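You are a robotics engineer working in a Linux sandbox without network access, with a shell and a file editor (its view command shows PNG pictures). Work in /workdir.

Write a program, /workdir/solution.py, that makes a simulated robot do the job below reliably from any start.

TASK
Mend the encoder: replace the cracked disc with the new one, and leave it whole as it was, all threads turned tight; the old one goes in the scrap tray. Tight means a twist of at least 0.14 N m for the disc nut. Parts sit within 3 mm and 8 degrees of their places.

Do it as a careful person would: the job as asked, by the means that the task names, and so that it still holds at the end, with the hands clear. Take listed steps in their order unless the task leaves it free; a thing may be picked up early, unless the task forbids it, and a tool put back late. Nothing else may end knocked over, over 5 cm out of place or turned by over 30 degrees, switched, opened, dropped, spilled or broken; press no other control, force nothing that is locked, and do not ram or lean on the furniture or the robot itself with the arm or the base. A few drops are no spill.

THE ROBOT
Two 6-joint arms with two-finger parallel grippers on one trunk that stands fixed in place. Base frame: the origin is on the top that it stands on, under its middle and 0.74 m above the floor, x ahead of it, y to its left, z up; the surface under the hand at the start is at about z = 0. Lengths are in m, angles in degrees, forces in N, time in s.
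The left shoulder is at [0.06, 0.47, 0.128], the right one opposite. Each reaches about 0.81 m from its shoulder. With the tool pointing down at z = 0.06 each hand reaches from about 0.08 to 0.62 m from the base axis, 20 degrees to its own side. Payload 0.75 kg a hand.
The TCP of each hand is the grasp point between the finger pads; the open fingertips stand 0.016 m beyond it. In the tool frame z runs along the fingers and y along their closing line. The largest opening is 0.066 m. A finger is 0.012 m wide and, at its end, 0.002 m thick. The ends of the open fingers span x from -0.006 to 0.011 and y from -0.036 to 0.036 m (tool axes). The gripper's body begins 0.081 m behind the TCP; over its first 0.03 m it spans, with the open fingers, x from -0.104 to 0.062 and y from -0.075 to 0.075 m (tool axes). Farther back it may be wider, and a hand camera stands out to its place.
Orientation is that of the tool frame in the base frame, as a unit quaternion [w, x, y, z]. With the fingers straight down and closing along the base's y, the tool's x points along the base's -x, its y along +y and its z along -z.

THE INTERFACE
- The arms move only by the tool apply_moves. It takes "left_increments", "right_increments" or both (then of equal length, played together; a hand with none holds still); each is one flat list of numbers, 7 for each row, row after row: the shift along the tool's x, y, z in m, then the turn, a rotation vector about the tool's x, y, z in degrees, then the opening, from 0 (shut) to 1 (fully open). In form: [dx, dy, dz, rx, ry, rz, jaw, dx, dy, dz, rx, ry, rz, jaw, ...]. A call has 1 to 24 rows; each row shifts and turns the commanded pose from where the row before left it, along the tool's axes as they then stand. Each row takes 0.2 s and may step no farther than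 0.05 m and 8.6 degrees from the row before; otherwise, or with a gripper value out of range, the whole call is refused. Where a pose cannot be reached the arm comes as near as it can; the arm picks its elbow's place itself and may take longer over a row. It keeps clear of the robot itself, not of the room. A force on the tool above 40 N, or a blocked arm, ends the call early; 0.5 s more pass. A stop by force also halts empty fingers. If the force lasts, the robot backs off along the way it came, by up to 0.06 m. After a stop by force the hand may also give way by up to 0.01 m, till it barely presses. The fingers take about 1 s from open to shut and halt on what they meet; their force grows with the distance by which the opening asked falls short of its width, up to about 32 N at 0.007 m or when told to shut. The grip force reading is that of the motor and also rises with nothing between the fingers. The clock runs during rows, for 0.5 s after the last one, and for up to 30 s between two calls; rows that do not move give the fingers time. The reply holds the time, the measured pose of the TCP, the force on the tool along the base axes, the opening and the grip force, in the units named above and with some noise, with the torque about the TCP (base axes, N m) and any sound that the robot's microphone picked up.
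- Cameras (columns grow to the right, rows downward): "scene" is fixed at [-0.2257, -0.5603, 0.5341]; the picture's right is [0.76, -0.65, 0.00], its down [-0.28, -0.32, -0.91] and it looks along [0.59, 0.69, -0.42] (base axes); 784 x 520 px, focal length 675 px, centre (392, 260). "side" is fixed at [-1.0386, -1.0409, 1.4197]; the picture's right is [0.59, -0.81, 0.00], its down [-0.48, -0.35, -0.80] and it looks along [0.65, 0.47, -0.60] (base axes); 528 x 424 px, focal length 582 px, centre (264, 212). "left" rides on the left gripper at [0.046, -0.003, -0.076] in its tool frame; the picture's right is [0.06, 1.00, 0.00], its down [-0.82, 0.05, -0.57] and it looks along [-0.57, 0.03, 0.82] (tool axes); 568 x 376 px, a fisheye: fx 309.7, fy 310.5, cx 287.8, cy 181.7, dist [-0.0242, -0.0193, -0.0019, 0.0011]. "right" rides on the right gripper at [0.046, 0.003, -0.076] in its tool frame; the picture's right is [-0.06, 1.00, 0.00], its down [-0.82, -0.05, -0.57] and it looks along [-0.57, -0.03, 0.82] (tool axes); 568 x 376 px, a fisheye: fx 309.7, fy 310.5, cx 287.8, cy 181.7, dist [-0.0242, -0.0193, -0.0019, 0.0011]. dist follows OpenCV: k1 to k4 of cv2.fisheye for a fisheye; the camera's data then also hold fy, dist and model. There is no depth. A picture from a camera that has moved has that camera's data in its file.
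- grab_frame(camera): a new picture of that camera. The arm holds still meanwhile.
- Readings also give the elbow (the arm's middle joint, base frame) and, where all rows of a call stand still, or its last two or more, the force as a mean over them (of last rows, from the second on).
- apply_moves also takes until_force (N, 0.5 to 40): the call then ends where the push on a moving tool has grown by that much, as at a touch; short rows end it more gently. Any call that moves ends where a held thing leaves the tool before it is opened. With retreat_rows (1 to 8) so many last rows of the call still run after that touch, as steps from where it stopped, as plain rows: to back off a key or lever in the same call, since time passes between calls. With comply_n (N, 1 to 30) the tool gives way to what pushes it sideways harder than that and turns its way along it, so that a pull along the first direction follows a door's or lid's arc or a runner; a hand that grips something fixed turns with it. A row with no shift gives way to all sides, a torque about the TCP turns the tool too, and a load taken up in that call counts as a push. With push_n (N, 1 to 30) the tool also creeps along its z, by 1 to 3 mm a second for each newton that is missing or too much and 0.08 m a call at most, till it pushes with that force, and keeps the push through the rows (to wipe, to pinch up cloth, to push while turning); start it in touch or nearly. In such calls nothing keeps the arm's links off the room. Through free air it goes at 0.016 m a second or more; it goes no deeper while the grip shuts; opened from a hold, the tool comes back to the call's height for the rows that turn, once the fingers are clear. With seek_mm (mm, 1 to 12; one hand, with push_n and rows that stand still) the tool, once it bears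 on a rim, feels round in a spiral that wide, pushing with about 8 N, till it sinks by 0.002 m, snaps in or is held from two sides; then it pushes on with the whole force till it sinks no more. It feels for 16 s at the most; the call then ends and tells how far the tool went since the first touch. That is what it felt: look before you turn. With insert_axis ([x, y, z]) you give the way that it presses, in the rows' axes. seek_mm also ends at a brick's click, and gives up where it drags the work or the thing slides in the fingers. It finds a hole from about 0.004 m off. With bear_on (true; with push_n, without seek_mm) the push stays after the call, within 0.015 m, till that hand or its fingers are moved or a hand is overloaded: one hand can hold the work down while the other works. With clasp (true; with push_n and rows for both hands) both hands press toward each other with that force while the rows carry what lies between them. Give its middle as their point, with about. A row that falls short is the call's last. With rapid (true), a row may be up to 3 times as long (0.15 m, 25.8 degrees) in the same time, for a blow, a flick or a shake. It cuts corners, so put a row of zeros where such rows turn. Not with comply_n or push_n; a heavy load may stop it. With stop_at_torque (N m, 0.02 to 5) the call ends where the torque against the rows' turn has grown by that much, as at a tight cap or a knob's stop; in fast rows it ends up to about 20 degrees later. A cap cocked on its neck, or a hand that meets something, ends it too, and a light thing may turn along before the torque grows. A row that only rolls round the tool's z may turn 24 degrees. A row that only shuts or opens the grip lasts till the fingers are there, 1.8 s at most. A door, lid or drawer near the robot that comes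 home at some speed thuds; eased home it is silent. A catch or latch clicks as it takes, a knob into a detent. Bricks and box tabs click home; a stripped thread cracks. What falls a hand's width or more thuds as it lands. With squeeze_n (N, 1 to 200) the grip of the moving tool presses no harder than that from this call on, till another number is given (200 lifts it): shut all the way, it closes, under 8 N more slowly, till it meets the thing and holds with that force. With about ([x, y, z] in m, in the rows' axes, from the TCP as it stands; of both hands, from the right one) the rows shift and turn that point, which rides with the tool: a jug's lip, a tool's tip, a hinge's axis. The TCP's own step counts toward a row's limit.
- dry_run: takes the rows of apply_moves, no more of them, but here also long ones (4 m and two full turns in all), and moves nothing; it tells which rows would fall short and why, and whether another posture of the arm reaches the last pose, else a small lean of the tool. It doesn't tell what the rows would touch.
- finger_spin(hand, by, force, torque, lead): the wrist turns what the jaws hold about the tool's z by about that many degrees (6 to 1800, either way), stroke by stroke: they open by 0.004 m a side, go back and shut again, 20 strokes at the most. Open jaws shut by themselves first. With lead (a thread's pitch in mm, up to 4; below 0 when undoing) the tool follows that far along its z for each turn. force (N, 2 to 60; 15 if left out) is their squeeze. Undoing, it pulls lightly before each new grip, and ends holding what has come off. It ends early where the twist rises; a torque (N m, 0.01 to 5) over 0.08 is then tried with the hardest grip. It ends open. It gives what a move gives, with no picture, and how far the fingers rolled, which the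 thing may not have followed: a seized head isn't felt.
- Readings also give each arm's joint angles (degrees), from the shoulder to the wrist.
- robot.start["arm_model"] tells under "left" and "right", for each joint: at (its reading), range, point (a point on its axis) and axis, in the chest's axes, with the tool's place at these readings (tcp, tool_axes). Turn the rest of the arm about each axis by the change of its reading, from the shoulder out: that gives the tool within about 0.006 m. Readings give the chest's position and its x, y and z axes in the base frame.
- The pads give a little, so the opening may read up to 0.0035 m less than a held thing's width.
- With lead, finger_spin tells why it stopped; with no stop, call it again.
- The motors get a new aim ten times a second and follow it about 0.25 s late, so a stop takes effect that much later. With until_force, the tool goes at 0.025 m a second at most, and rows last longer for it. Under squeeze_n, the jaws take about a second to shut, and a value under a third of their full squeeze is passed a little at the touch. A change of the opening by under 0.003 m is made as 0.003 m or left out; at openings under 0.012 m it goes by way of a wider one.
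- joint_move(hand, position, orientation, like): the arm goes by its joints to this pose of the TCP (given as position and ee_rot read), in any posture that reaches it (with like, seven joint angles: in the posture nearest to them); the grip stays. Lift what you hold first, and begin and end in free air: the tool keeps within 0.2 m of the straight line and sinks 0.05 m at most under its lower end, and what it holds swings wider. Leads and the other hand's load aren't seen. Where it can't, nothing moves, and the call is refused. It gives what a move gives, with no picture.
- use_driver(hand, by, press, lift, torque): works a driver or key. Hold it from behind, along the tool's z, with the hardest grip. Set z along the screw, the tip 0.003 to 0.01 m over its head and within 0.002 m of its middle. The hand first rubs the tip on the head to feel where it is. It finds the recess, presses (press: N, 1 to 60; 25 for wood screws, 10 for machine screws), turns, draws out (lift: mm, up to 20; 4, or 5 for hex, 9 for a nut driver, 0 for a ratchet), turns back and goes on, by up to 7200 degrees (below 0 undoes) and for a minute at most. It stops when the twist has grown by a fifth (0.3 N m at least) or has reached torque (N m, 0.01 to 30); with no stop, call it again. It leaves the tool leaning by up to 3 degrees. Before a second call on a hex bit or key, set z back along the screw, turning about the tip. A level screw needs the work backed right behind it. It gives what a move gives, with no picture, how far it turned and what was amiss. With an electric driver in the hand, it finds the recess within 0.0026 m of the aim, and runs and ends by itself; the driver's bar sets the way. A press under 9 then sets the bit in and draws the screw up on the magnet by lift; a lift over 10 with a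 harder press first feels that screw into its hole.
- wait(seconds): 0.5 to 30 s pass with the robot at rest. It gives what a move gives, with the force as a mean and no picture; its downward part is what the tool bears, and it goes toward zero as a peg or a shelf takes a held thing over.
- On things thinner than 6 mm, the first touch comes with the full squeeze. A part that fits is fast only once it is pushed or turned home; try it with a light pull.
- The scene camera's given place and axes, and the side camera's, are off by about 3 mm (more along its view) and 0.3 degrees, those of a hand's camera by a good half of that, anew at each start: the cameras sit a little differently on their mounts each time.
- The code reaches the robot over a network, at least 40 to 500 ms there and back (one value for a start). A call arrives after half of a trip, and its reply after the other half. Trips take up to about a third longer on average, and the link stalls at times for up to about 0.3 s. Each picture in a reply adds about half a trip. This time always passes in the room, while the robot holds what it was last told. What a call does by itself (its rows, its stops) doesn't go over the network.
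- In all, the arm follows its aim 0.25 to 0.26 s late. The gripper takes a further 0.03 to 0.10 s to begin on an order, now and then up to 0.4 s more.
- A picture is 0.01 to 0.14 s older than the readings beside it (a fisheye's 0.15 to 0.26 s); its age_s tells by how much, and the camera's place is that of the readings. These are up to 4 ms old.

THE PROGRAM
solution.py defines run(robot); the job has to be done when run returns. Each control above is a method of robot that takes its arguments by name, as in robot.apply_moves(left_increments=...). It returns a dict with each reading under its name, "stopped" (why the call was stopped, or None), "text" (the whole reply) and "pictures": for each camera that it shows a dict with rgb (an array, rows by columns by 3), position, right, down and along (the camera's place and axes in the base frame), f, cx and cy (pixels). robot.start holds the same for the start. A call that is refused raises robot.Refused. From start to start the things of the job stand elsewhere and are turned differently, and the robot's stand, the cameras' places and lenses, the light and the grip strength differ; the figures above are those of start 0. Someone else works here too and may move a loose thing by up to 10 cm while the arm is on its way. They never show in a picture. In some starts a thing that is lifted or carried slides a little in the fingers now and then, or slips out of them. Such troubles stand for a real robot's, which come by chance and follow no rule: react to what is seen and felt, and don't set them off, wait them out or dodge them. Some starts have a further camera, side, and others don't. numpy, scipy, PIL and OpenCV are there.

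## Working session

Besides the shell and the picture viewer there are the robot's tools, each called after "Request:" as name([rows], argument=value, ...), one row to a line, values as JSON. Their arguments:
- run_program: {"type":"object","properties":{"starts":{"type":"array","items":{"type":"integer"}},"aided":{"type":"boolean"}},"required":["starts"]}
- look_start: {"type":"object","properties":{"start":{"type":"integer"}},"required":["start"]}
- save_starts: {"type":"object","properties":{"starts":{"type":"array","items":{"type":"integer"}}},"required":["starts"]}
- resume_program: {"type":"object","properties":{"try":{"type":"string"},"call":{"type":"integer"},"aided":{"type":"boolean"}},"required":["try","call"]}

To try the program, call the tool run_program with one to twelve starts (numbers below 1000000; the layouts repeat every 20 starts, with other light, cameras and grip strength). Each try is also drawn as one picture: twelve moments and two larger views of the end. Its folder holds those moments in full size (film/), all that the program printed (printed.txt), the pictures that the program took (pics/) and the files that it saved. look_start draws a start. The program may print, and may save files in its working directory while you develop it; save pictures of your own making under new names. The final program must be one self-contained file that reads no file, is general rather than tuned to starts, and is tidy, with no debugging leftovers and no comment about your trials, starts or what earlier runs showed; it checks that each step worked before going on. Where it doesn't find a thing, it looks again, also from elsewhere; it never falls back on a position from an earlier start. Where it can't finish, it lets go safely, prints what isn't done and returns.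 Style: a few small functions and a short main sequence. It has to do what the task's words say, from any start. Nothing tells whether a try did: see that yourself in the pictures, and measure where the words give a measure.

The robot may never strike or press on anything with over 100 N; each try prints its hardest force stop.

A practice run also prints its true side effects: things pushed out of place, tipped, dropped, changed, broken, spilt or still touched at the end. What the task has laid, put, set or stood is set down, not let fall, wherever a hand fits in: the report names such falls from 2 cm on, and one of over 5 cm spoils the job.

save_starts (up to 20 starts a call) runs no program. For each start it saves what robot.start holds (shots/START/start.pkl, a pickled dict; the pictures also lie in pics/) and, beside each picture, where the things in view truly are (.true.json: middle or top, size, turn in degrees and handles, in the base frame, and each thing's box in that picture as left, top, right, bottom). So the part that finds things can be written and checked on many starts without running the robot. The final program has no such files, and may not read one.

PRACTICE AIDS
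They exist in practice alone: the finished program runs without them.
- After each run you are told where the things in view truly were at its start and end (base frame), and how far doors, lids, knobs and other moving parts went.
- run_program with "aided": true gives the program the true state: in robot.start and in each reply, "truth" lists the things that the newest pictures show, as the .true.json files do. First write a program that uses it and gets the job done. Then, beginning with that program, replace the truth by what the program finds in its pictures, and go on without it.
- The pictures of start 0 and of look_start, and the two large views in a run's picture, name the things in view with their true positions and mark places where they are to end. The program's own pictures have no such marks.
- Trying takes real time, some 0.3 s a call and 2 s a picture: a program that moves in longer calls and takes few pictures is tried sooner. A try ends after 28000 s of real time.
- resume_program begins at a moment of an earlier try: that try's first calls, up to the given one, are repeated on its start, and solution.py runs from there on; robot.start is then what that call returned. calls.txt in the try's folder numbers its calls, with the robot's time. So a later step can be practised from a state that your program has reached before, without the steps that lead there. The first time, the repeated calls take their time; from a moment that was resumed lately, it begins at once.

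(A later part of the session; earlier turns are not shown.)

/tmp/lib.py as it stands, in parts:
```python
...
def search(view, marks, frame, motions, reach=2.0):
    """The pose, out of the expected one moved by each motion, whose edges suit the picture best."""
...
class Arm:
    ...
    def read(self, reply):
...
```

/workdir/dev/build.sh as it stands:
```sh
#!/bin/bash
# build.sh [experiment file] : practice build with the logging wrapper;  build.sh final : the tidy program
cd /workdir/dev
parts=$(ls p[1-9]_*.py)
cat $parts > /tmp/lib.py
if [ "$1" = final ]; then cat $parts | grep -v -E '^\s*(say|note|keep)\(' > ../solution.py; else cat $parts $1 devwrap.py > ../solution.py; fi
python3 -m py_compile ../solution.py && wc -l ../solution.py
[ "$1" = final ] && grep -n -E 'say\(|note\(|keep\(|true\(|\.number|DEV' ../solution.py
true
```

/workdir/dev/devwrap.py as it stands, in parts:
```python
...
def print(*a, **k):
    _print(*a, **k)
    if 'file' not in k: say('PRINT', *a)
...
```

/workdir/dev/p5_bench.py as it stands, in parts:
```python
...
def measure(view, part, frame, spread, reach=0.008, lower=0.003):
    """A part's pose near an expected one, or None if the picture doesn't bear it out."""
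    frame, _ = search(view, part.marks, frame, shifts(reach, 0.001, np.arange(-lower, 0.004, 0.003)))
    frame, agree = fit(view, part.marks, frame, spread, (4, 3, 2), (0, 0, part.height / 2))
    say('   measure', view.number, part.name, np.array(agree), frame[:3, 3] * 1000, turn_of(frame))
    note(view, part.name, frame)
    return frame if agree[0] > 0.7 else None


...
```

View /tmp/a.png

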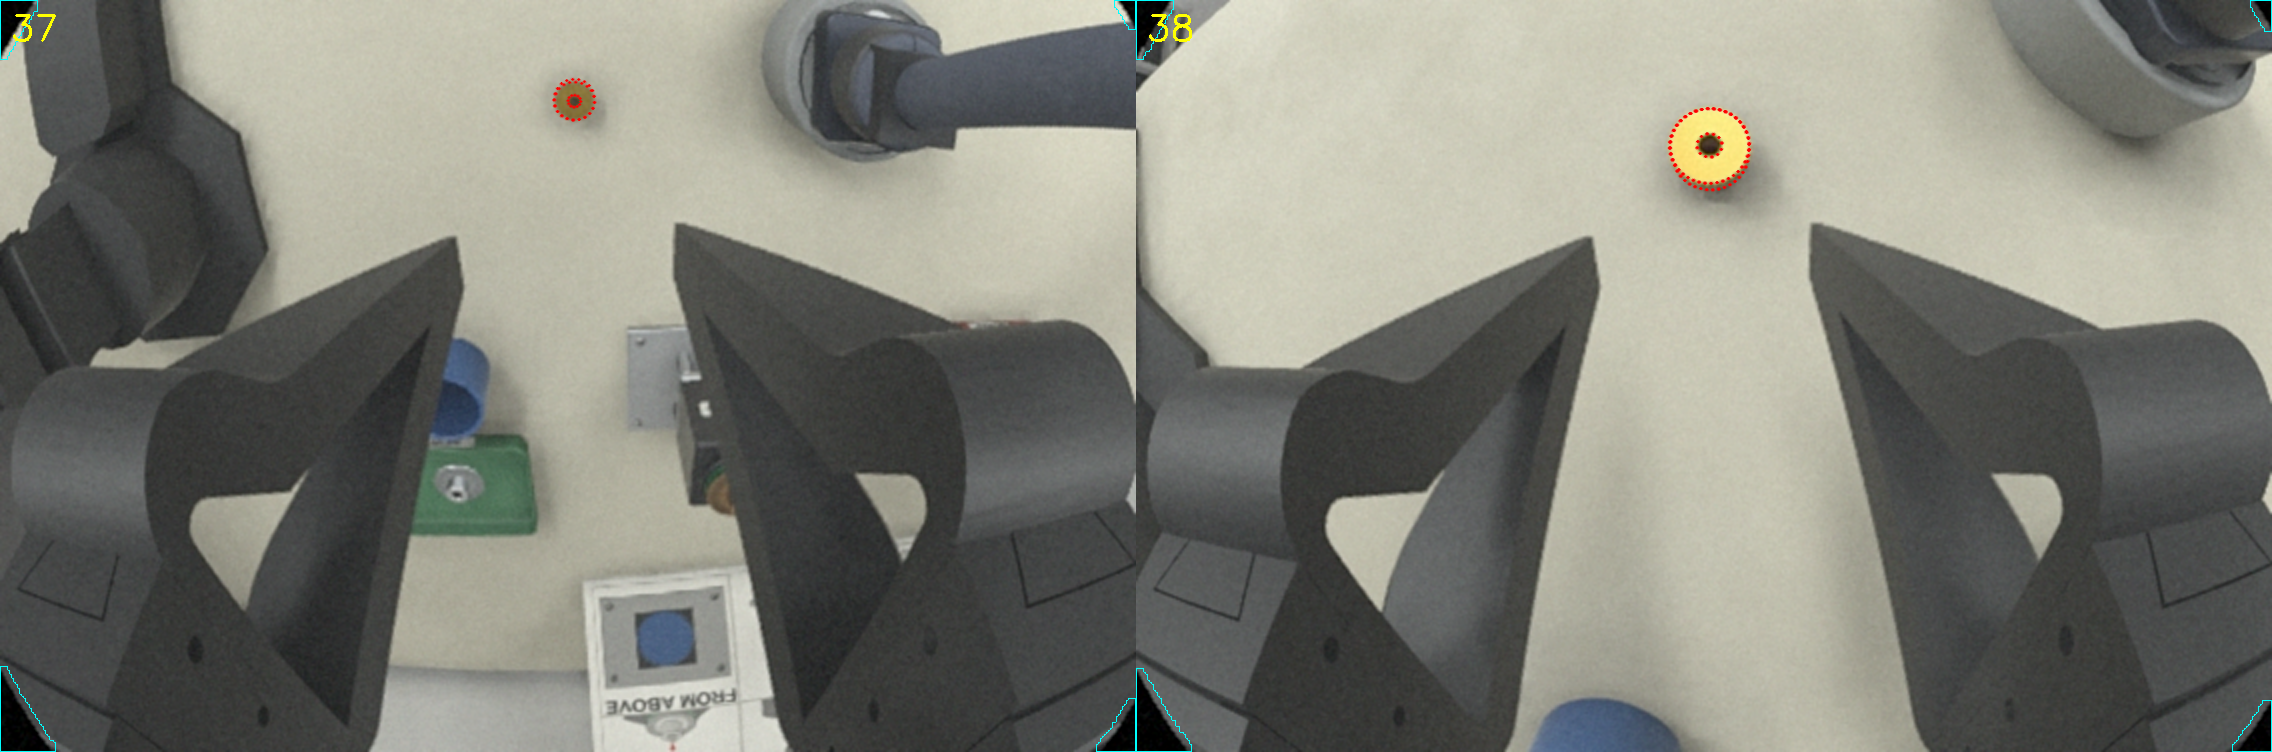

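```bash
cd /workdir/runs; ls | tail -45 | tr '\n' ' '; echo; python3 - <<'E'
import glob,re,numpy as np,collections
d=collections.defaultdict(list)
for f in sorted(glob.glob('0[23][0-9]_*/log.txt')):
    if int(f[:3])<28: continue
    for l in open(f):
        m=re.search(r'measure (\d+) ([a-z ]+) \[([^\]]*)\] \[([^\]]*)\]',l)
        if m: d[m[2]].append((f.split('/')[0],int(m[1]),np.array(m[3].split(),float),np.array(m[4].split(),float)))
for k,v in d.items():
    print(k,len(v))
    A=np.array([x[2] for x in v]); print(' pct',np.percentile(A,[0,2,10,50],axis=0).round(2).tolist())
    for x in sorted(v,key=lambda x:x[2][0])[:14]: print('   ',x)
E
```

```text
027_start10 027_start11 027_start12 027_start14 027_start17 027_start18 027_start19 027_start2 027_start3 027_start4 027_start6 027_start8 028_start11 028_start3 029_start10 029_start12 029_start14 029_start17 029_start18 029_start19 029_start2 029_start4 029_start5 029_start6 029_start7 029_start8 030_start100 030_start129 030_start153 030_start175 030_start201 030_start222 030_start243 030_start264 030_start286 030_start310 030_start331 030_start356 031_start243 031_start286 031_start310 032_start1 032_start13 032_start17 032_start8 
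new disc 138
 pct [[0.0, 0.12, 0.08, 0.0], [0.13, 0.31, 0.35, 0.0], [0.89, 0.55, 0.53, 0.2], [0.98, 0.81, 0.7, 0.76]]
    ('031_start243', 4, array([0.  , 0.33, 0.44, 0.  ]), array([ 1.6174e+02, -4.9085e+02,  4.0000e-01]))
    ('031_start286', 4, array([0.11, 0.2 , 1.  , 0.4 ]), array([397.99, -15.49,   2.39]))
    ('029_start14', 4, array([0.12, 0.5 , 0.29, 0.  ]), array([ 154.06, -505.47,   -1.36]))
    ('029_start17', 30, array([0.13, 0.12, 0.4 , 0.02]), array([ 327.97, -267.91,   -0.86]))
    ('031_start310', 4, array([0.15, 0.58, 0.36, 0.  ]), array([371.29, 175.73,   5.64]))
    ('028_start3', 4, array([0.18, 0.36, 0.62, 0.  ]), array([ 155.83, -497.96,    2.48]))
    ('029_start12', 4, array([0.25, 0.55, 0.5 , 0.  ]), array([ 153.9 , -494.04,   -2.88]))
    ('031_start286', 4, array([0.3 , 0.33, 0.33, 0.5 ]), array([ 149.88, -497.52,    2.72]))
    ('029_start2', 4, array([0.4 , 0.33, 0.58, 0.  ]), array([ 546.19, -208.  ,    3.  ]))
    ('029_start6', 4, array([0.4 , 0.25, 0.08, 0.  ]), array([ 150.79, -483.71,   -3.03]))
    ('031_start243', 30, array([0.85, 0.84, 0.69, 0.53]), array([129.39, -76.44,  -3.66]))
    ('031_start286', 28, array([0.85, 0.66, 0.63, 0.97]), array([275.59,  45.26, 151.71]))
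    ('028_start3', 30, array([0.87, 0.72, 0.7 , 0.62]), array([131.83, -73.86,  -3.92]))
    ('029_start8', 30, array([0.88, 0.64, 0.73, 0.38]), array([134.66, -81.46,  -6.79]))
cracked disc 60
 pct [[0.0, 0.0, 0.0, 0.0], [0.02, 0.0, 0.0, 0.02], [0.99, 0.96, 0.74, 0.71], [1.0, 1.0, 0.9, 0.92]]
    ('028_start11', 26, array([0., 0., 0., 0.]), array([192.92,  44.1 ,  -5.2 ]))
    ('029_start7', 26, array([0., 0., 0., 0.]), array([161.35,  52.66,  -0.86]))
    ('029_start2', 25, array([0.09, 0.  , 0.  , 0.1 ]), array([161.62,  18.66,   2.31]))
    ('028_start11', 31, array([0.99, 1.  , 0.85, 0.7 ]), array([128.85,  25.56,  -1.03]))
    ('028_start11', 34, array([0.99, 1.  , 0.92, 0.92]), array([ 2.1950e+01,  1.8244e+02, -8.0000e-02]))
    ('029_start12', 26, array([0.99, 1.  , 0.96, 0.92]), array([118.99,  91.82,  -0.75]))
    ('029_start17', 26, array([0.99, 1.  , 0.98, 0.94]), array([152.1 ,  46.89,  -2.95]))
    ('032_start1', 33, array([0.99, 0.96, 0.96, 0.92]), array([ 144.67, -169.66,   -2.78]))
    ('032_start17', 50, array([0.99, 1.  , 0.79, 0.97]), array([ 113.06, -141.04,   -3.98]))
    ('032_start17', 55, array([0.99, 1.  , 0.75, 0.76]), array([102.89,   4.24,   0.4 ]))
    ('032_start8', 53, array([0.99, 0.81, 0.94, 0.83]), array([7.0550e+01, 1.3762e+02, 5.0000e-02]))
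    ('032_start8', 56, array([0.99, 1.  , 0.88, 0.94]), array([284.77, 132.48,  -0.42]))
    ('032_start8', 70, array([0.99, 1.  , 0.92, 0.94]), array([ 53.79, 215.02,   4.22]))
    ('028_start11', 25, array([1.  , 1.  , 1.  , 0.89]), array([190.92,  48.1 ,  -2.2 ]))
nut 112
 pct [[0.0, 0.0, 0.0], [0.15, 0.13, 0.15], [0.69, 0.83, 0.78], [0.99, 1.0, 0.94]]
    ('029_start5', 38, array([0., 0., 0.]), array([ 108.37, -166.33,   -1.25]))
    ('029_start6', 33, array([0., 0., 0.]), array([103.52, 106.05,  -7.66]))
    ('031_start286', 32, array([0., 0., 0.]), array([106.16, 107.  ,  -3.87]))
    ('032_start17', 32, array([0.68, 1.  , 1.  ]), array([  32.45, -159.59,   -2.73]))
    ('032_start17', 32, array([0.68, 1.  , 1.  ]), array([  32.43, -159.58,   -2.78]))
    ('032_start17', 34, array([0.68, 1.  , 1.  ]), array([  32.45, -159.73,   -3.02]))
    ('032_start17', 34, array([0.68, 1.  , 1.  ]), array([  32.44, -159.73,   -3.04]))
    ('032_start17', 36, array([0.68, 1.  , 1.  ]), array([  32.48, -159.48,   -2.57]))
    ('032_start17', 36, array([0.68, 1.  , 1.  ]), array([  32.47, -159.47,   -2.61]))
    ('032_start17', 38, array([0.68, 1.  , 1.  ]), array([  32.4 , -159.65,   -2.76]))
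    ('032_start17', 30, array([0.69, 1.  , 1.  ]), array([  32.46, -159.5 ,   -2.26]))
    ('032_start17', 30, array([0.69, 1.  , 1.  ]), array([  32.46, -159.5 ,   -2.25]))
    ('032_start17', 38, array([0.69, 1.  , 1.  ]), array([  32.47, -159.66,   -2.52]))
    ('032_start13', 39, array([0.71, 1.  , 1.  ]), array([-25.5 , -78.3 ,   2.37]))
cover 102
 pct [[0.41], [0.83], [0.92], [0.96]]
    ('032_start13', 25, array([0.41]), array([ 158.25, -328.19,   -1.05]))
    ('029_start6', 42, array([0.83]), array([275.5 ,  41.6 , 111.85]))
    ('029_start6', 43, array([0.83]), array([275.08,  43.44, 111.53]))
    ('029_start4', 43, array([0.88]), array([274.96, -20.34, 156.13]))
    ('029_start5', 46, array([0.88]), array([281.79, -71.84, 156.31]))
    ('029_start6', 41, array([0.89]), array([275.61,  43.56, 157.07]))
    ('032_start13', 24, array([0.91]), array([ 159.07, -342.96,    2.44]))
    ('029_start12', 42, array([0.92]), array([226.87, -20.47, 157.31]))
    ('029_start17', 45, array([0.92]), array([234.3 , -75.4 , 155.23]))
    ('029_start18', 41, array([0.92]), array([  87.01, -167.69,   -1.84]))
    ('029_start7', 44, array([0.92]), array([277.66, -13.34, 156.16]))
    ('029_start7', 47, array([0.92]), array([277.41, -14.97, 114.18]))
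    ('032_start13', 20, array([0.92]), array([ 337.07, -190.96,   -2.45]))
    ('029_start10', 43, array([0.93]), array([275.23,  89.86, 150.59]))
```

```bash
cd /workdir/dev; python3 - <<'E'
s=open('p5_bench.py').read()
s=s.replace("    return frame if agree[0] > 0.7 else None\n","    return frame if agree[0] > 0.7 or np.mean(agree) > 0.8 else None\n")
open('p5_bench.py','w').write(s)
E
./build.sh
```

```text
1317 ../solution.py
```

Request:
run_program(starts=[243,286,310], aided=true)

```text
start 243: the program ran to its end; ended at 553 s after 315 calls; force stops 0; side effects: none; picture: runs/033_start243/film.png
truly, at the start (base frame, m): new disc middle [0.174, -0.188, 0.011], turned -106.0 degrees; encoder cover middle [0.225, 0.03, 0.123], turned -90.0 degrees; scrap top [0.235, 0.26, 0.004], turned -90.0 degrees; leaflet middle [0.472, 0.035, 0.133], turned -99.0 degrees; scrap tray middle [0.235, 0.26, 0.01], turned -90.0 degrees; spares tray middle [0.174, -0.188, 0.01], turned -106.0 degrees
truly, at the end (base frame, m): new disc middle [0.225, 0.03, 0.12], turned -106.0 degrees; encoder cover middle [0.225, 0.03, 0.123], turned -91.0 degrees; cracked disc middle [0.24, 0.26, 0.011], turned -92.0 degrees; scrap top [0.235, 0.261, 0.004], turned -90.0 degrees; scrap tray middle [0.235, 0.261, 0.01], turned -90.0 degrees; spares tray middle [0.175, -0.186, 0.01], turned -106.0 degrees; leaflet middle [0.472, 0.035, 0.133], turned -99.0 degrees; calculator middle [0.555, 0.5, 0.01], turned -99.0 degrees
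The encoder is mended.

start 286: the program ran to its end; ended at 285 s after 154 calls; force stops 0; side effects: en nut on the floor; picture: runs/033_start286/film.png
truly, at the start (base frame, m): new disc middle [0.165, -0.063, 0.011], turned -68.0 degrees; encoder cover middle [0.275, 0.03, 0.123], turned -90.0 degrees; scrap top [0.285, 0.26, 0.004], turned -90.0 degrees; scrap tray middle [0.285, 0.26, 0.01], turned -90.0 degrees; leaflet middle [0.53, 0.122, 0.133], turned -110.0 degrees
truly, at the end (base frame, m): new disc middle [0.165, -0.063, 0.011], turned -68.0 degrees; encoder cover middle [0.185, 0.175, 0.023], turned -89.0 degrees; cracked disc middle [0.275, 0.03, 0.12], turned -90.0 degrees; scrap top [0.285, 0.26, 0.004], turned -90.0 degrees; scrap tray middle [0.285, 0.26, 0.01], turned -90.0 degrees; leaflet middle [0.53, 0.122, 0.133], turned -110.0 degrees; spares tray middle [0.165, -0.063, 0.01], turned -68.0 degrees
Once more, as the nut slipped out of the fingers.
Stopped, as the nut was not found. Not done: taking the nut off, scrapping the cracked disc, fitting the new disc, tightening the nut, closing the cover.

start 310: the program ran to its end; ended at 404 s after 233 calls; force stops 0; side effects: none; picture: runs/033_start310/film.png
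truly, at the start (base frame, m): new disc middle [0.156, -0.011, 0.011], turned -78.0 degrees; encoder cover middle [0.275, 0.08, 0.123], turned -90.0 degrees; scrap top [0.285, 0.31, 0.004], turned -90.0 degrees; scrap tray middle [0.285, 0.31, 0.01], turned -90.0 degrees; calculator middle [0.605, 0.55, 0.01], turned -99.0 degrees
truly, at the end (base frame, m): new disc middle [0.025, 0.242, 0.007], turned -48.0 degrees; disc nut middle [0.093, 0.164, 0.007], turned 91.0 degrees; encoder cover middle [0.201, 0.201, 0.023], turned -59.0 degrees; cracked disc middle [0.307, 0.309, 0.011], turned -90.0 degrees; scrap top [0.285, 0.31, 0.004], turned -90.0 degrees; scrap tray middle [0.285, 0.31, 0.01], turned -90.0 degrees; spares tray middle [0.156, -0.012, 0.01], turned -78.0 degrees; leaflet middle [0.508, -0.012, 0.133], turned -74.0 degrees
Stopped, as the new disc does not go on. Not done: fitting the new disc, tightening the nut, closing the cover.
```

```bash
cd /workdir/runs; grep -v -E 'sight|servo [0-9]' 033_start286/log.txt | cut -c1-220 | head -70; echo; grep -v -E 'stroke' 033_start310/log.txt | cut -c1-220 | sed -n '12,140p'
```

```text
[14s #9] first fix right [275.45  43.31  -0.  ] [ 0.    0.   -0.27] bias [-2.06  1.97 -3.63  4.42  3.95 -1.02]
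[29s #18] first fix left [275.45  43.31  -0.  ] [ 0.    0.   -0.27] bias [ 1.12 -3.21  3.17 -1.45 -1.41  1.04]
[29s #18]    measure 4 new disc [0.2  0.33 0.33 0.  ] [ 147.59 -501.31   -0.82] [ 0.   -0.01  0.  ]
[29s #18]    measure 4 new disc [0.16 0.2  1.   0.33] [394.04 -16.58   2.02] [-0.02 -0.01  0.  ]
[29s #18]    measure 5 new disc [1.   1.   0.75 1.  ] [162.24 -46.68   0.56] [-0.08 -0.1   0.  ]
[29s #18] found new disc [162.24 -46.68   0.  ] ([0.165, -0.063, 0.011], -68.0, 0)
[44s #26]   # 26 heard: pop
[44s #26] grip cover gap 54.0 [ 1.03 -0.17 36.34]
[52s #30] choose [184. 192.   0.] [184. 192.   0.]
[69s #39] set down cover [182.72 195.19  -3.6 ] [ 0.  -0.6  1.1] ([0.185, 0.175, 0.023], -89.0, 0)
[89s #51] grip nut gap 20.8 [ 2.27  0.69 20.73]
[90s #52] stroke level 127.3 twist 0.02 gap 20.8 [ -0.12   0.33 126.63] ([0.275, 0.03, 0.134], 11.0, 0)
[100s #57] grip nut gap 20.8 [ 1.39 -0.54 19.83]
[103s #58] stroke level 128.2 twist 0.04 gap 20.8 [ -0.09  -0.21 127.98] ([0.275, 0.03, 0.135], -20.0, 0)
[111s #62] grip nut gap 20.8 [ 0.51  0.1  18.15]
[115s #63] stroke level 129.1 twist -0.00 gap 20.8 [ -0.09   0.69 129.  ] ([0.275, 0.03, 0.136], -53.0, 0)
[124s #68] grip nut gap 20.8 [ 1.84  1.13 18.73]
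[127s #69] stroke level 130.0 twist 0.03 gap 20.4 [ -0.12   0.09 130.93] ([0.275, 0.03, 0.137], -89.0, 0)
[135s #73] grip nut gap 20.4 [ 0.5  -0.11 19.8 ]
[139s #74] stroke level 130.9 twist 0.00 gap 20.4 [ -0.14  -0.23 130.51] ([0.275, 0.03, 0.138], -123.0, 0)
[146s #78] grip nut gap 20.4 [ 0.88 -0.34 18.78]
[150s #79] stroke level 131.8 twist 0.05 gap 20.4 [  0.08  -0.45 130.86] ([0.275, 0.03, 0.139], -154.0, 0)
[166s #89] grip nut gap 20.4 [-0.03  0.38 19.58]
[170s #90] stroke level 132.8 twist -0.01 gap 20.4 [ -0.26  -0.33 132.7 ] ([0.275, 0.03, 0.14], 177.0, 2)
[188s #101] choose [104. 136.   0.] [104. 136.   0.]
[191s #102]   # 102 heard: thud, thud, thud | stopped in row 8 (left hand): the held thing left the tool; the commanded pose is now the measured one
[191s #102] PRINT Once more, as the nut slipped out of the fingers.
[282s #153] PRINT Stopped, as the nut was not found. Not done: taking the nut off, scrapping the cracked disc, fitting the new disc, tightening the nut, closing the cover.

[44s #26] grip cover gap 54.0 [ 1.1  -0.17 37.38]
[47s #27]   # 27 heard: pop
[51s #30] choose [200. 216.   0.] [200. 216.   0.]
[71s #41] set down cover [199.67 214.54  -3.16] [ 0.  -0.3 -0.3] ([0.201, 0.201, 0.023], -59.0, 0)
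[83s #48]    servo 19 [1.   0.99 1.  ] [276.72  91.97 129.84] [ 0.02 -0.11 -0.8 ]
[87s #51]    servo 20 [1.   0.99 1.  ] [277.04  91.89 130.42] [ 0.03  0.08 -0.69]
[92s #54] grip nut gap 20.7 [ 1.11  0.77 19.15]
[101s #59] grip nut gap 20.7 [ 1.6   0.25 18.03]
[116s #66] grip nut gap 20.7 [ 2.39 -0.04 19.51]
[128s #72] grip nut gap 20.7 [ 2.26 -0.24 17.66]
[142s #79] grip nut gap 20.7 [ 3.05 -0.91 19.57]
[154s #85] grip nut gap 20.7 [ 1.52 -1.43 20.44]
[167s #92] grip nut gap 20.4 [ 0.77  0.62 19.61]
[185s #102] choose [ 96. 176.   0.] [ 96. 176.   0.]
[200s #110] set down nut [ 95.62 177.22   2.42] [-0.5 -0.9  5. ] ([0.093, 0.164, 0.007], 91.0, 0)
[212s #117]    servo 22 [0.99 0.99 1.  ] [276.51  92.09 130.18] [-0.06 -0.04 -0.64]
[214s #119]    servo 23 [0.98 0.99 1.  ] [276.84  91.95 130.09] [ 0.04 -0.17 -0.53]
[219s #121] grip cracked disc gap 17.0 [ 1.7   0.12 22.41]
[226s #125] choose [298. 329.   4.] [298. 320.   4.]
[245s #135] set down cracked disc [297.56 319.53   1.27] [ 0.2 -1.2  4.4] ([0.307, 0.309, 0.011], -90.0, 0)
[252s #139]    sight 25 cracked disc [300. 318.] [0.85] 0.85
[252s #139] scrap check [(array([300., 318.,   0.]), array([0.03], dtype=float32))]
[252s #139] stance new disc (-30, 0) 0.017362536109398908
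[258s #142]    sight 26 new disc [164.  -2.] [0.95] 0.95
[258s #142]    measure 26 new disc [1.   1.   0.64 0.74] [164.47  -1.76   2.4 ] [-0.08 -0.1   0.  ]
[265s #147]    measure 27 new disc [1.   1.   0.76 0.51] [164.16  -1.7    4.79] [-0.06 -0.14 -0.  ]
[271s #150] grip new disc gap 17.0 [ 1.62  0.69 20.8 ]
[280s #155]    servo 28 [0.99 1.   1.  ] [276.31  91.92 129.06] [ 0.12  0.02 -1.  ]
[280s #155]    measure 28 new disc [0.93 0.72 0.72 0.96] [277.89  93.38 156.13] [-1.57  1.43  0.91]
[280s #155] line up [ 1.05  1.44 16.13] [-1.57  1.43  0.91] in hand [ 1.2   0.08 18.86] ([0.275, 0.082, 0.163], -47.0, 2)
[290s #162]    servo 29 [1.   0.99 1.  ] [277.49  92.25 130.73] [-0.09  0.07 -0.61]
[290s #162]    measure 29 new disc [0.99 0.79 0.69 0.96] [277.46  90.77 139.01] [-0.1  -0.22 -0.13]
[290s #162] line up [ 0.62 -1.17 -0.99] [-0.1  -0.22 -0.13] in hand [ 1.16  0.19 18.97] ([0.275, 0.079, 0.146], -48.0, 2)
[295s #166]    servo 30 [1.   0.97 1.  ] [276.88  91.96 129.75] [-0.09  0.01 -0.63]
[295s #166]    measure 30 new disc [0.96 0.79 0.67 0.96] [276.79  92.05 140.3 ] [ 0.44 -0.23 -0.44]
[295s #166] line up [-0.06  0.11  0.3 ] [ 0.44 -0.23 -0.44] in hand [ 1.15  0.17 18.99] ([0.274, 0.08, 0.147], -48.0, 1)
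[300s #169] lowered [ -0.44  -0.42 129.15] [-1.4  2.8  1.8] ([0.274, 0.079, 0.136], -49.0, 2)
[306s #173] pressed [  0.75  -0.78 125.26] [-1.2  4.8  2.3] ([0.275, 0.079, 0.132], -48.0, 2)
[311s #176]    servo 31 [1. 1. 1.] [276.75  91.68 129.92] [ 0.1   0.07 -0.77]
[311s #176]    measure 31 new disc [0.94 0.72 0.69 0.93] [275.44  91.11 151.24] [ 0.29  0.91 -0.  ]
[311s #176] line up [-1.4  -0.83 11.24] [ 0.29  0.91 -0.  ] in hand [ 1.24  0.2  18.85] ([0.273, 0.079, 0.158], -48.0, 1)
[313s #178]    servo 32 [1.   0.99 1.  ] [276.85  92.03 129.97] [ 0.01 -0.11 -0.57]
[313s #178]    measure 32 new disc [0.94 0.72 0.62 0.96] [276.79  92.27 139.94] [-0.06  0.67  0.09]
[313s #178] line up [-0.06  0.33 -0.06] [-0.06  0.67  0.09] in hand [ 1.19  0.18 18.96] ([0.274, 0.08, 0.147], -48.0, 1)
[321s #183] lowered [  0.51   0.65 126.48] [-3.9  8.4 -2.6] ([0.275, 0.08, 0.133], -48.0, 1)
[324s #185] pressed [  0.87   0.14 125.88] [-2.9  6.7 -2.1] ([0.275, 0.08, 0.132], -48.0, 1)
[328s #188]    servo 33 [1.   0.99 1.  ] [276.97  92.08 129.96] [-0.01  0.01 -0.81]
[328s #188]    measure 33 new disc [0.93 0.66 0.67 0.96] [276.11  92.15 152.02] [0.57 0.41 0.11]
[328s #188] line up [-0.74  0.21 12.02] [0.57 0.41 0.11] in hand [ 1.27  0.17 18.75] ([0.274, 0.08, 0.159], -48.0, 1)
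[335s #193]    servo 34 [0.99 0.99 1.  ] [276.47  92.21 130.12] [ 0.03  0.1  -0.62]
[335s #193]    measure 34 new disc [0.94 0.69 0.71 0.96] [278.63  92.04 141.44] [-0.02  0.07  0.13]
[335s #193] line up [1.79 0.1  1.44] [-0.02  0.07  0.13] in hand [ 1.23  0.15 18.83] ([0.276, 0.08, 0.148], -47.0, 2)
[343s #198] lowered [  2.46  -0.52 129.31] [-4.9  4.6 -1.2] ([0.277, 0.079, 0.136], -47.0, 1)
[350s #202] pressed [  1.85  -1.18 126.08] [-5.   6.1  2.1] ([0.276, 0.079, 0.133], -47.0, 1)
[354s #205]    servo 35 [1. 1. 1.] [276.7   91.52 129.82] [ 0.07 -0.34 -0.83]
[354s #205]    measure 35 new disc [0.97 0.59 0.72 0.96] [279.14  91.6  153.57] [0.27 0.39 0.17]
[354s #205] line up [ 2.3  -0.34 13.57] [0.27 0.39 0.17] in hand [ 1.25  0.16 18.79] ([0.276, 0.08, 0.16], -47.0, 2)
[356s #207]    servo 36 [1.   0.96 1.  ] [277.64  92.17 130.26] [-0.07  0.3  -0.59]
[356s #207]    measure 36 new disc [0.97 0.79 0.62 1.  ] [275.17  91.83 137.9 ] [ 0.25 -0.42 -0.24]
[356s #207] line up [-1.67 -0.11 -2.1 ] [ 0.25 -0.42 -0.24] in hand [ 1.18  0.19 19.01] ([0.273, 0.08, 0.145], -48.0, 2)
[362s #211] lowered [ -2.64   0.06 132.6 ] [0.2 0.2 8.5] ([0.272, 0.08, 0.14], -48.0, 2)
[369s #215] pressed [ -2.59  -0.12 132.58] [-0.9  3.   3.6] ([0.272, 0.08, 0.14], -48.0, 2)
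[371s #216] PRINT Stopped, as the new disc does not go on. Not done: fitting the new disc, tightening the nut, closing the cover.
[376s #219] choose [ 32. 248.   0.] [ 32. 248.   0.]
[395s #229] set down new disc [ 32.14 248.17  -3.09] [-1.1 -1.3  2.7] ([0.025, 0.236, 0.007], -47.0, 1)
```

```bash
cd /workdir/runs; grep -l -i "slipped" */printed.txt; cat ../dev/calls.py ../dev/held.py; cd ../dev; python3 calls.py 033_start286 88 104
```

```text
029_start5/printed.txt
030_start310/printed.txt
033_start286/printed.txt
import sys,pickle,numpy as np
np.set_printoptions(suppress=True,precision=1,linewidth=250,sign=' ',floatmode='fixed')
D=pickle.load(open(f'/workdir/runs/{sys.argv[1]}/dev.pkl','rb')); a,b=int(sys.argv[2]),int(sys.argv[3])
for n,(name,kw,r) in enumerate(D['calls'],1):
    if a<=n<=b and name=='apply_moves':
        h='right' if 'right_increments' in kw else 'left'; rows=np.reshape(kw[h+'_increments'],(-1,7))
        print(n,h[0],f"{r['clock']:6.1f}",len(rows),'cmd',rows[:,:3].sum(0)*1000,rows[:,3:6].sum(0),f'{rows[-1,6]*66:.0f}','pos',np.array(r[h+'_position'])*1000,'F',np.array(r[h+'_wrist_force']),'T',[f'{t:.2f}' for t in r[h+'_wrist_torque']][2],f"gap {r[h+'_finger_gap']*1000:.1f} q6 {r[h+'_joint angles'][6]}",{k:v for k,v in kw.items() if 'incr' not in k},(r['stopped'] or '')[:20])
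    elif a<=n<=b: print(n,name)
import pickle, sys, numpy as np
from scipy.spatial.transform import Rotation as R
# held.py RUN a b : truth of held part against the tool
D=pickle.load(open(f'/workdir/runs/{sys.argv[1]}/dev.pkl','rb')); a,b=int(sys.argv[2]),int(sys.argv[3]); first=D.get('first',0)
for k,(n,kw,r) in enumerate(D['calls'],1):
    if a<=k+first<=b and n!='grab_frame':
        h='left' if 'left_increments' in kw else 'right'
        st=D['states'][k-1]['arms'][h]; name=sys.argv[4] if len(sys.argv)>4 else st['held'] or '#'
        t=[t for t in r.get('truth',[]) if name in t['name'] and 'centre' in t and (name!='nut' or 'nut' in t['name'])]
        w,x,y,z=r[h+'_ee_rot']; M=R.from_quat([x,y,z,w]).as_matrix()
        print(k+first,r['clock'],h[0],r[h+'_position'],'yaw',round(np.degrees(np.arctan2(-M[0,1],M[1,1])),1),'gap',r[h+'_finger_gap'],r[h+'_grasp_force'],'F',r[h+'_wrist_force'],t and (t[0]['centre'],t[0]['yaw'],t[0]['tilt'],np.round((np.array(t[0]['centre'])-r[h+'_position'])*1000)),r.get('heard') or '',r['stopped'] or '')
88 l  164.8 14 cmd [ 1.7 -8.4  0.0] [   0.0    0.0  329.6] 37 pos [ 276.1   34.0  151.2] F [ 1.4 -2.3  1.5] T 0.00 gap 36.4 q6 -163.8 {} 
89 l  166.1 1 cmd [ 0.0  0.0  0.0] [ 0.0  0.0  0.0] 0 pos [ 275.8   34.0  151.1] F [ 2.6 -3.9  2.4] T 0.02 gap 20.4 q6 -164.8 {'squeeze_n': 200} 
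90 l  169.7 14 cmd [ 1.8  8.4 -0.9] [   0.0    0.0 -329.8] 0 pos [ 275.6   33.4  152.0] F [ 1.9 -3.6  4.7] T 0.01 gap 20.4 q6 164.3 {} 
91 l  171.2 4 cmd [-0.7  0.4 -7.4] [ 0.2  0.8  0.0] 0 pos [ 275.9   33.7  152.1] F [ 0.1 -1.9 -0.8] T 0.00 gap 20.4 q6 164.8 {} 
92 l  172.8 4 cmd [-0.2  0.1 -2.5] [ 0.1  0.3  0.0] 0 pos [ 275.8   33.7  152.0] F [  4.2 -10.3   2.0] T 0.00 gap 20.4 q6 164.8 {} 
93 l  174.3 4 cmd [-0.2  0.1 -2.5] [ 0.1  0.3  0.0] 0 pos [ 275.6   33.9  152.3] F [ 1.4 -2.2 -2.2] T -0.01 gap 20.4 q6 164.8 {} 
94 l  175.8 4 cmd [-0.2  0.1 -2.5] [ 0.1  0.3  0.0] 0 pos [ 275.6   34.0  152.7] F [  3.8 -10.6   0.4] T 0.00 gap 20.4 q6 164.8 {} 
95 l  177.4 4 cmd [-0.2  0.1 -2.5] [ 0.1  0.3  0.0] 0 pos [ 275.6   34.0  153.2] F [ 1.1 -4.4 -4.3] T 0.04 gap 20.4 q6 164.8 {} 
96 l  179.0 4 cmd [-0.2  0.1 -2.5] [ 0.1  0.3  0.0] 0 pos [ 275.7   34.5  157.6] F [  4.7 -10.6   2.0] T -0.02 gap 20.4 q6 164.8 {} 
97 l  181.3 8 cmd [ 0.5  0.0 -7.7] [-0.5 -1.7  0.1] 0 pos [ 275.7   35.2  175.5] F [-2.6  6.4 -3.7] T -0.05 gap 20.4 q6 164.8 {} 
98 l  183.2 5 cmd [ 0.5 -2.6  0.0] [   0.0    0.0  102.0] 0 pos [ 277.3   34.6  182.8] F [-2.8  4.5  0.1] T 0.03 gap 20.4 q6 63.2 {} 
99 l  184.9 4 cmd [  1.0   0.7 -24.1] [ 0.9 -0.5  0.1] 0 pos [ 277.8   34.0  204.6] F [-5.0  9.3 -4.8] T 0.01 gap 20.4 q6 62.9 {} 
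100 l  187.7 10 cmd [164.0  95.8 -73.3] [ 0.0  0.0  0.2] 0 pos [ 117.4  128.5  275.8] F [ 1.6 -8.8  1.7] T 0.01 gap 20.4 q6 79.3 {} 
101 grab_frame
102 l  191.0 11 cmd [ 12.3 -12.8 246.0] [ -1.5  -1.2 -16.3] 0 pos [ 102.5  125.2   61.8] F [ 0.8 -2.1  0.6] T 0.00 gap 0.0 q6 97.3 {} stopped in row 8 (le
103 l  194.0 11 cmd [  23.8   10.3 -225.6] [  1.5   1.9  14.9] 0 pos [  79.4  132.8  282.5] F [-0.2  1.1 -3.9] T 0.03 gap 0.0 q6 85.8 {} 
104 grab_frame
```

View /workdir/runs/033_start286/film.png

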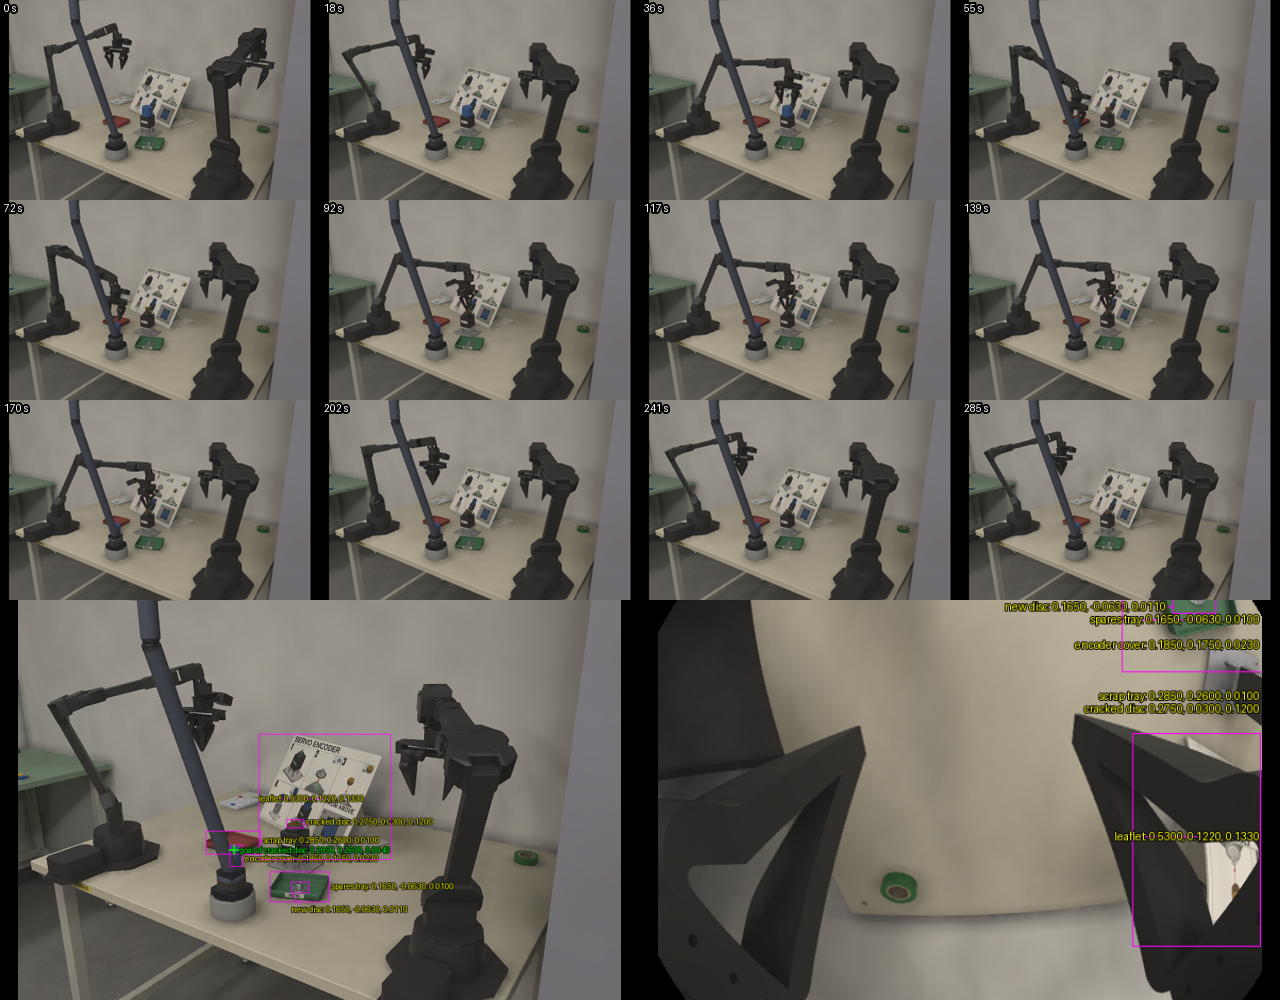

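```bash
cd /workdir/runs; grep -l -E "left the tool" */calls.txt */log.txt */printed.txt 2>/dev/null; grep -n -B8 -A3 slipped 029_start5/log.txt | cut -c1-200; head -5 030_start310/calls.txt | cut -c1-300; ls 030_start310; cd ../dev; python3 held.py 033_start286 88 104 nut
```

```text
029_start5/log.txt
031_start310/log.txt
033_start286/log.txt
009_start0/printed.txt
23-[120s #70] stroke level 130.4 twist 0.07 gap 20.4 [  0.19  -0.02 129.95] ([0.275, -0.07, 0.137], 34.0, 0)
24-[127s #74] grip nut gap 20.4 [ 0.13  0.46 19.65]
25-[130s #75] stroke level 131.3 twist 0.04 gap 20.4 [ -0.18  -0.13 131.03] ([0.275, -0.07, 0.138], 3.0, 0)
26-[137s #79] grip nut gap 20.4 [-0.19  0.54 21.32]
27-[141s #80] stroke level 132.2 twist 0.04 gap 20.4 [ -0.22   0.14 131.33] ([0.275, -0.07, 0.139], -28.0, 0)
28-[152s #87] grip nut gap 20.4 [-0.12 -0.23 21.41]
29-[155s #88] stroke level 133.1 twist 0.01 gap 20.4 [ -0.22   0.08 132.55] ([0.275, -0.07, 0.14], -57.0, 1)
30-[165s #94]   # 94 stopped in row 3 (right hand): the held thing left the tool; the commanded pose is now the measured one
31:[165s #94] PRINT Once more, as the nut slipped out of the fingers.
32-[169s #98]    measure 21 nut [0.83 1.   0.88] [281.7  -72.54 131.75] [0.02 0.   0.  ]
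33-[173s #101]    servo 22 [0.99 1.   1.  ] [281.32 -72.62 130.12] [ 0.01 -0.02 -1.32]
34-[175s #103]    servo 23 [1.   0.97 1.  ] [281.89 -73.06 129.7 ] [-0.01  0.02 -1.38]
1 2.6 s apply_moves
2 6.2 s apply_moves
3 6.5 s grab_frame
4 8.9 s apply_moves
5 9.1 s grab_frame
calls.txt
film
film.png
pics
printed.txt
solution.py
88 164.8 l [0.2761, 0.034, 0.1512] yaw 133.2 gap 0.0364 0.0 F [1.4, -2.3, 1.5] ([0.275, 0.03, 0.139], -153.0, 0, array([ -1.,  -4., -12.]))  
89 166.1 l [0.2758, 0.034, 0.1511] yaw 132.2 gap 0.0204 31.3 F [2.6, -3.9, 2.4] ([0.275, 0.03, 0.139], -153.0, 0, array([ -1.,  -4., -12.]))  
90 169.7 l [0.2756, 0.0334, 0.152] yaw 101.3 gap 0.0204 31.2 F [1.9, -3.6, 4.7] ([0.275, 0.03, 0.14], 177.0, 2, array([ -1.,  -3., -12.]))  
91 171.2 l [0.2759, 0.0337, 0.1521] yaw 101.9 gap 0.0204 30.8 F [0.1, -1.9, -0.8] ([0.275, 0.03, 0.14], 177.0, 2, array([ -1.,  -4., -12.]))  
92 172.8 l [0.2758, 0.0337, 0.152] yaw 101.9 gap 0.0204 31.0 F [4.2, -10.3, 2.0] ([0.275, 0.03, 0.14], 177.0, 2, array([ -1.,  -4., -12.]))  
93 174.3 l [0.2756, 0.0339, 0.1523] yaw 101.9 gap 0.0204 31.2 F [1.4, -2.2, -2.2] ([0.275, 0.03, 0.14], 177.0, 2, array([ -1.,  -4., -12.]))  
94 175.8 l [0.2756, 0.034, 0.1527] yaw 101.9 gap 0.0204 31.1 F [3.8, -10.6, 0.4] ([0.275, 0.03, 0.141], 177.0, 2, array([ -1.,  -4., -12.]))  
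95 177.4 l [0.2756, 0.034, 0.1532] yaw 101.9 gap 0.0204 31.3 F [1.1, -4.4, -4.3] ([0.275, 0.03, 0.141], 177.0, 2, array([ -1.,  -4., -12.]))  
96 179.0 l [0.2757, 0.0345, 0.1576] yaw 101.9 gap 0.0204 31.2 F [4.7, -10.6, 2.0] ([0.275, 0.03, 0.146], 177.0, 1, array([ -1.,  -5., -12.]))  
97 181.3 l [0.2757, 0.0352, 0.1755] yaw 101.7 gap 0.0204 31.3 F [-2.6, 6.4, -3.7] ([0.275, 0.031, 0.164], 177.0, 1, array([ -1.,  -4., -11.]))  
98 183.2 l [0.2773, 0.0346, 0.1828] yaw 0.2 gap 0.0204 31.0 F [-2.8, 4.5, 0.1] ([0.277, 0.03, 0.171], 76.0, 1, array([ -0.,  -5., -12.]))  
99 184.9 l [0.2778, 0.034, 0.2046] yaw -0.1 gap 0.0204 31.2 F [-5.0, 9.3, -4.8] ([0.278, 0.03, 0.193], 75.0, 1, array([  0.,  -4., -12.]))  
100 187.7 l [0.1174, 0.1285, 0.2758] yaw -0.6 gap 0.0204 31.2 F [1.6, -8.8, 1.7] ([0.118, 0.124, 0.264], 75.0, 1, array([  1.,  -5., -12.]))  
102 191.0 l [0.1025, 0.1252, 0.0618] yaw 14.3 gap 0.0 22.3 F [0.8, -2.1, 0.6] ([-0.388, 0.003, -0.691], 105.0, 42, array([-490., -122., -753.])) thud, thud, thud stopped in row 8 (left hand): the held thing left the tool; the commanded pose is now the measured one
103 194.0 l [0.0794, 0.1328, 0.2825] yaw -0.3 gap 0.0 22.7 F [-0.2, 1.1, -3.9] ([-0.339, 0.014, -0.733], -57.0, 0, array([ -418.,  -119., -1015.]))  
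```

```bash
cd /workdir/runs; grep -n -B6 -A6 "left the tool" 031_start310/log.txt | cut -c1-200; grep -n -B5 -A3 "left the tool" 009_start0/printed.txt | cut -c1-200; cat 030_start310/printed.txt; grep -i -l -E "slip|moved in" */printed.txt */log.txt; cd ../dev; python3 held.py 029_start5 87 96 nut; python3 calls.py 029_start5 88 96
```

```text
40-[227s #127]   # 127 stopped in row 7 (left hand): the force on the tool passed its limit at 55 N (the readings are from after the stop); the commanded pose is now the mea
41-[235s #132] set down nut [476.97 273.55 169.28] [-2.   1.5  3.4] ([0.484, 0.262, 0.165], 84.0, 8)
42-[239s #135] choose [456. 280.   0.] [456. 280.   0.]
43-[242s #136]   # 136 stopped in row 6 (left hand): the force on the tool passed its limit at 56 N (the readings are from after the stop); the commanded pose is now the mea
44-[245s #138] set down nut [474.57 274.79 169.82] [1.  0.3 4.4] ([0.482, 0.264, 0.165], 84.0, 8)
45-[247s #139] PRINT Stopped, as there is nowhere to put the nut. Not done: taking the nut off, scrapping the cracked disc, fitting the new disc, tightening the nut, closing the cover.
46:[250s #140]   # 140 heard: thud | stopped in row 12 (left hand): the held thing left the tool; the commanded pose is now the measured one
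6-
7-up t=361.2 p=[275.9 -65.9 154.8] p-cmd=[ -1.5   0.8 -16.4] rot=[-1.43  0.7   0.22] F=[ -1.    0.1 -13. ] T=[0.22, -0.13, 0.03] gap=20.7 g=18.6 stop=None pics=[]
8-
9-up t=362.1 p=[275.6 -66.1 161.3] p-cmd=[ -1.8   0.5 -16.9] rot=[-1.55  0.81  0.21] F=[-1.9  0.8  2.8] T=[-0.48, -0.28, 0.01] gap=20.3 g=13.6 stop=None pics=[]
10-
11:up t=363.3 p=[276.6 -66.8 168.9] p-cmd=[ -0.8  -0.1 -16.3] rot=[-1.43  0.81  0.22] F=[-1.3 -3.7 -2.1] T=[0.11, -0.09, 0.02] gap=0.0 g=0.0 stop=stopped in row 1 (right hand): the held thing left the
12:stopped in row 1 (right hand): the held thing left the tool; the commanded pose is now the measured one
13-    [('disc nut', [0.275, -0.07, 0.139], -69.0, 0), ('cracked disc', [0.275, -0.07, 0.12], -90.0, 0)]
14-low t=373.6 p=[175.  -97.   22.3] p-cmd=[  9.9 -13.7 -25.9] rot=[-3.02  1.31 -8.95] F=[  7.  -10.9  -4.1] T=[2.37, 0.6, -1.96] gap=0.0 g=0.1 stop=None pics=[]
15-    [('disc nut', [0.275, -0.07, 0.139], -35.0, 0), ('cracked disc', [0.275, -0.07, 0.12], -90.0, 0)]
Once more, as the nut slipped out of the fingers.
The encoder is mended.
029_start5/printed.txt
030_start310/printed.txt
033_start286/printed.txt
029_start5/log.txt
033_start286/log.txt
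87 151.5 r [0.2785, -0.0709, 0.1484] yaw -101.3 gap 0.0204 32.1 F [2.8, 3.1, 2.4] ([0.275, -0.07, 0.139], -26.0, 0, array([-4.,  1., -9.]))  
88 154.9 r [0.2784, -0.0708, 0.1489] yaw -132.6 gap 0.0204 31.5 F [2.1, 2.5, 2.0] ([0.275, -0.07, 0.14], -57.0, 1, array([-3.,  1., -9.]))  
89 156.4 r [0.2783, -0.0707, 0.1489] yaw -132.1 gap 0.0204 32.0 F [2.1, 3.0, -1.2] ([0.275, -0.07, 0.14], -57.0, 1, array([-3.,  1., -9.]))  
90 157.9 r [0.2782, -0.0711, 0.1492] yaw -132.1 gap 0.0204 32.7 F [4.9, 7.5, 0.1] ([0.275, -0.07, 0.14], -57.0, 1, array([-3.,  1., -9.]))  
91 159.3 r [0.2782, -0.0711, 0.1497] yaw -132.1 gap 0.0204 32.0 F [3.5, 3.6, -3.8] ([0.275, -0.07, 0.141], -57.0, 1, array([-3.,  1., -9.]))  
92 160.7 r [0.2779, -0.0712, 0.1547] yaw -132.1 gap 0.0204 31.7 F [4.3, 7.7, 2.8] ([0.275, -0.07, 0.139], -57.0, 0, array([ -3.,   1., -16.]))  
93 163.0 r [0.2778, -0.0713, 0.1739] yaw -132.2 gap 0.0204 31.7 F [-2.6, -5.2, -3.8] ([0.275, -0.071, 0.158], -57.0, 1, array([ -3.,   0., -16.]))  
94 164.7 r [0.278, -0.0705, 0.1785] yaw 166.4 gap 0.0 23.7 F [0.7, -0.5, 1.1] ([0.275, -0.07, 0.139], -75.0, 0, array([ -3.,   0., -39.]))  stopped in row 3 (right hand): the held thing left the tool; the commanded pose is now the measured one
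95 166.1 r [0.2775, -0.0715, 0.192] yaw 166.4 gap 0.0 23.4 F [-1.9, -2.0, -4.9] ([0.275, -0.07, 0.139], -75.0, 0, array([ -3.,   1., -53.]))  
96 168.2 r [0.2795, -0.0713, 0.1969] yaw 2.7 gap 0.0 23.0 F [-1.5, -3.1, -2.5] ([0.275, -0.07, 0.139], -75.0, 0, array([ -5.,   1., -58.]))  
88 r  154.9 14 cmd [ 1.7  8.4 -0.9] [   0.0    0.0 -329.6] 0 pos [278.4 -70.8 148.9] F [ 2.1  2.5  2.0] T -0.01 gap 20.4 q6 -164.0 {} 
89 r  156.4 4 cmd [-0.5  0.7 -9.7] [ 0.3  1.2  0.1] 0 pos [278.3 -70.7 148.9] F [ 2.1  3.0 -1.2] T 0.03 gap 20.4 q6 -164.6 {} 
90 r  157.9 4 cmd [-0.1  0.2 -2.5] [ 0.1  0.3  0.0] 0 pos [278.2 -71.1 149.2] F [ 4.9  7.5  0.1] T 0.01 gap 20.4 q6 -164.6 {} 
91 r  159.3 4 cmd [-0.1  0.2 -2.5] [ 0.1  0.3  0.0] 0 pos [278.2 -71.1 149.7] F [ 3.5  3.6 -3.8] T 0.04 gap 20.4 q6 -164.6 {} 
92 r  160.7 4 cmd [-0.1  0.2 -2.5] [ 0.1  0.3  0.0] 0 pos [277.9 -71.2 154.7] F [ 4.3  7.7  2.8] T -0.02 gap 20.4 q6 -164.6 {} 
93 r  163.0 8 cmd [  1.8   0.4 -12.4] [-0.5 -1.7  0.2] 0 pos [277.8 -71.3 173.9] F [-2.6 -5.2 -3.8] T -0.01 gap 20.4 q6 -164.7 {} 
94 r  164.7 10 cmd [ 1.2 -5.8  0.0] [   0.0    0.0  227.0] 0 pos [278.0 -70.5 178.5] F [ 0.7 -0.5  1.1] T 0.01 gap 0.0 q6 -103.4 {} stopped in row 3 (ri
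95 r  166.1 4 cmd [  1.2   1.1 -22.8] [ 0.6  0.2  0.3] 0 pos [277.5 -71.5 192.0] F [-1.9 -2.0 -4.9] T -0.04 gap 0.0 q6 -103.5 {} 
96 r  168.2 7 cmd [ 0.9 -4.2  0.0] [   0.0    0.0  164.4] 0 pos [279.5 -71.3 196.9] F [-1.5 -3.1 -2.5] T 0.02 gap 0.0 q6 59.8 {} 
```

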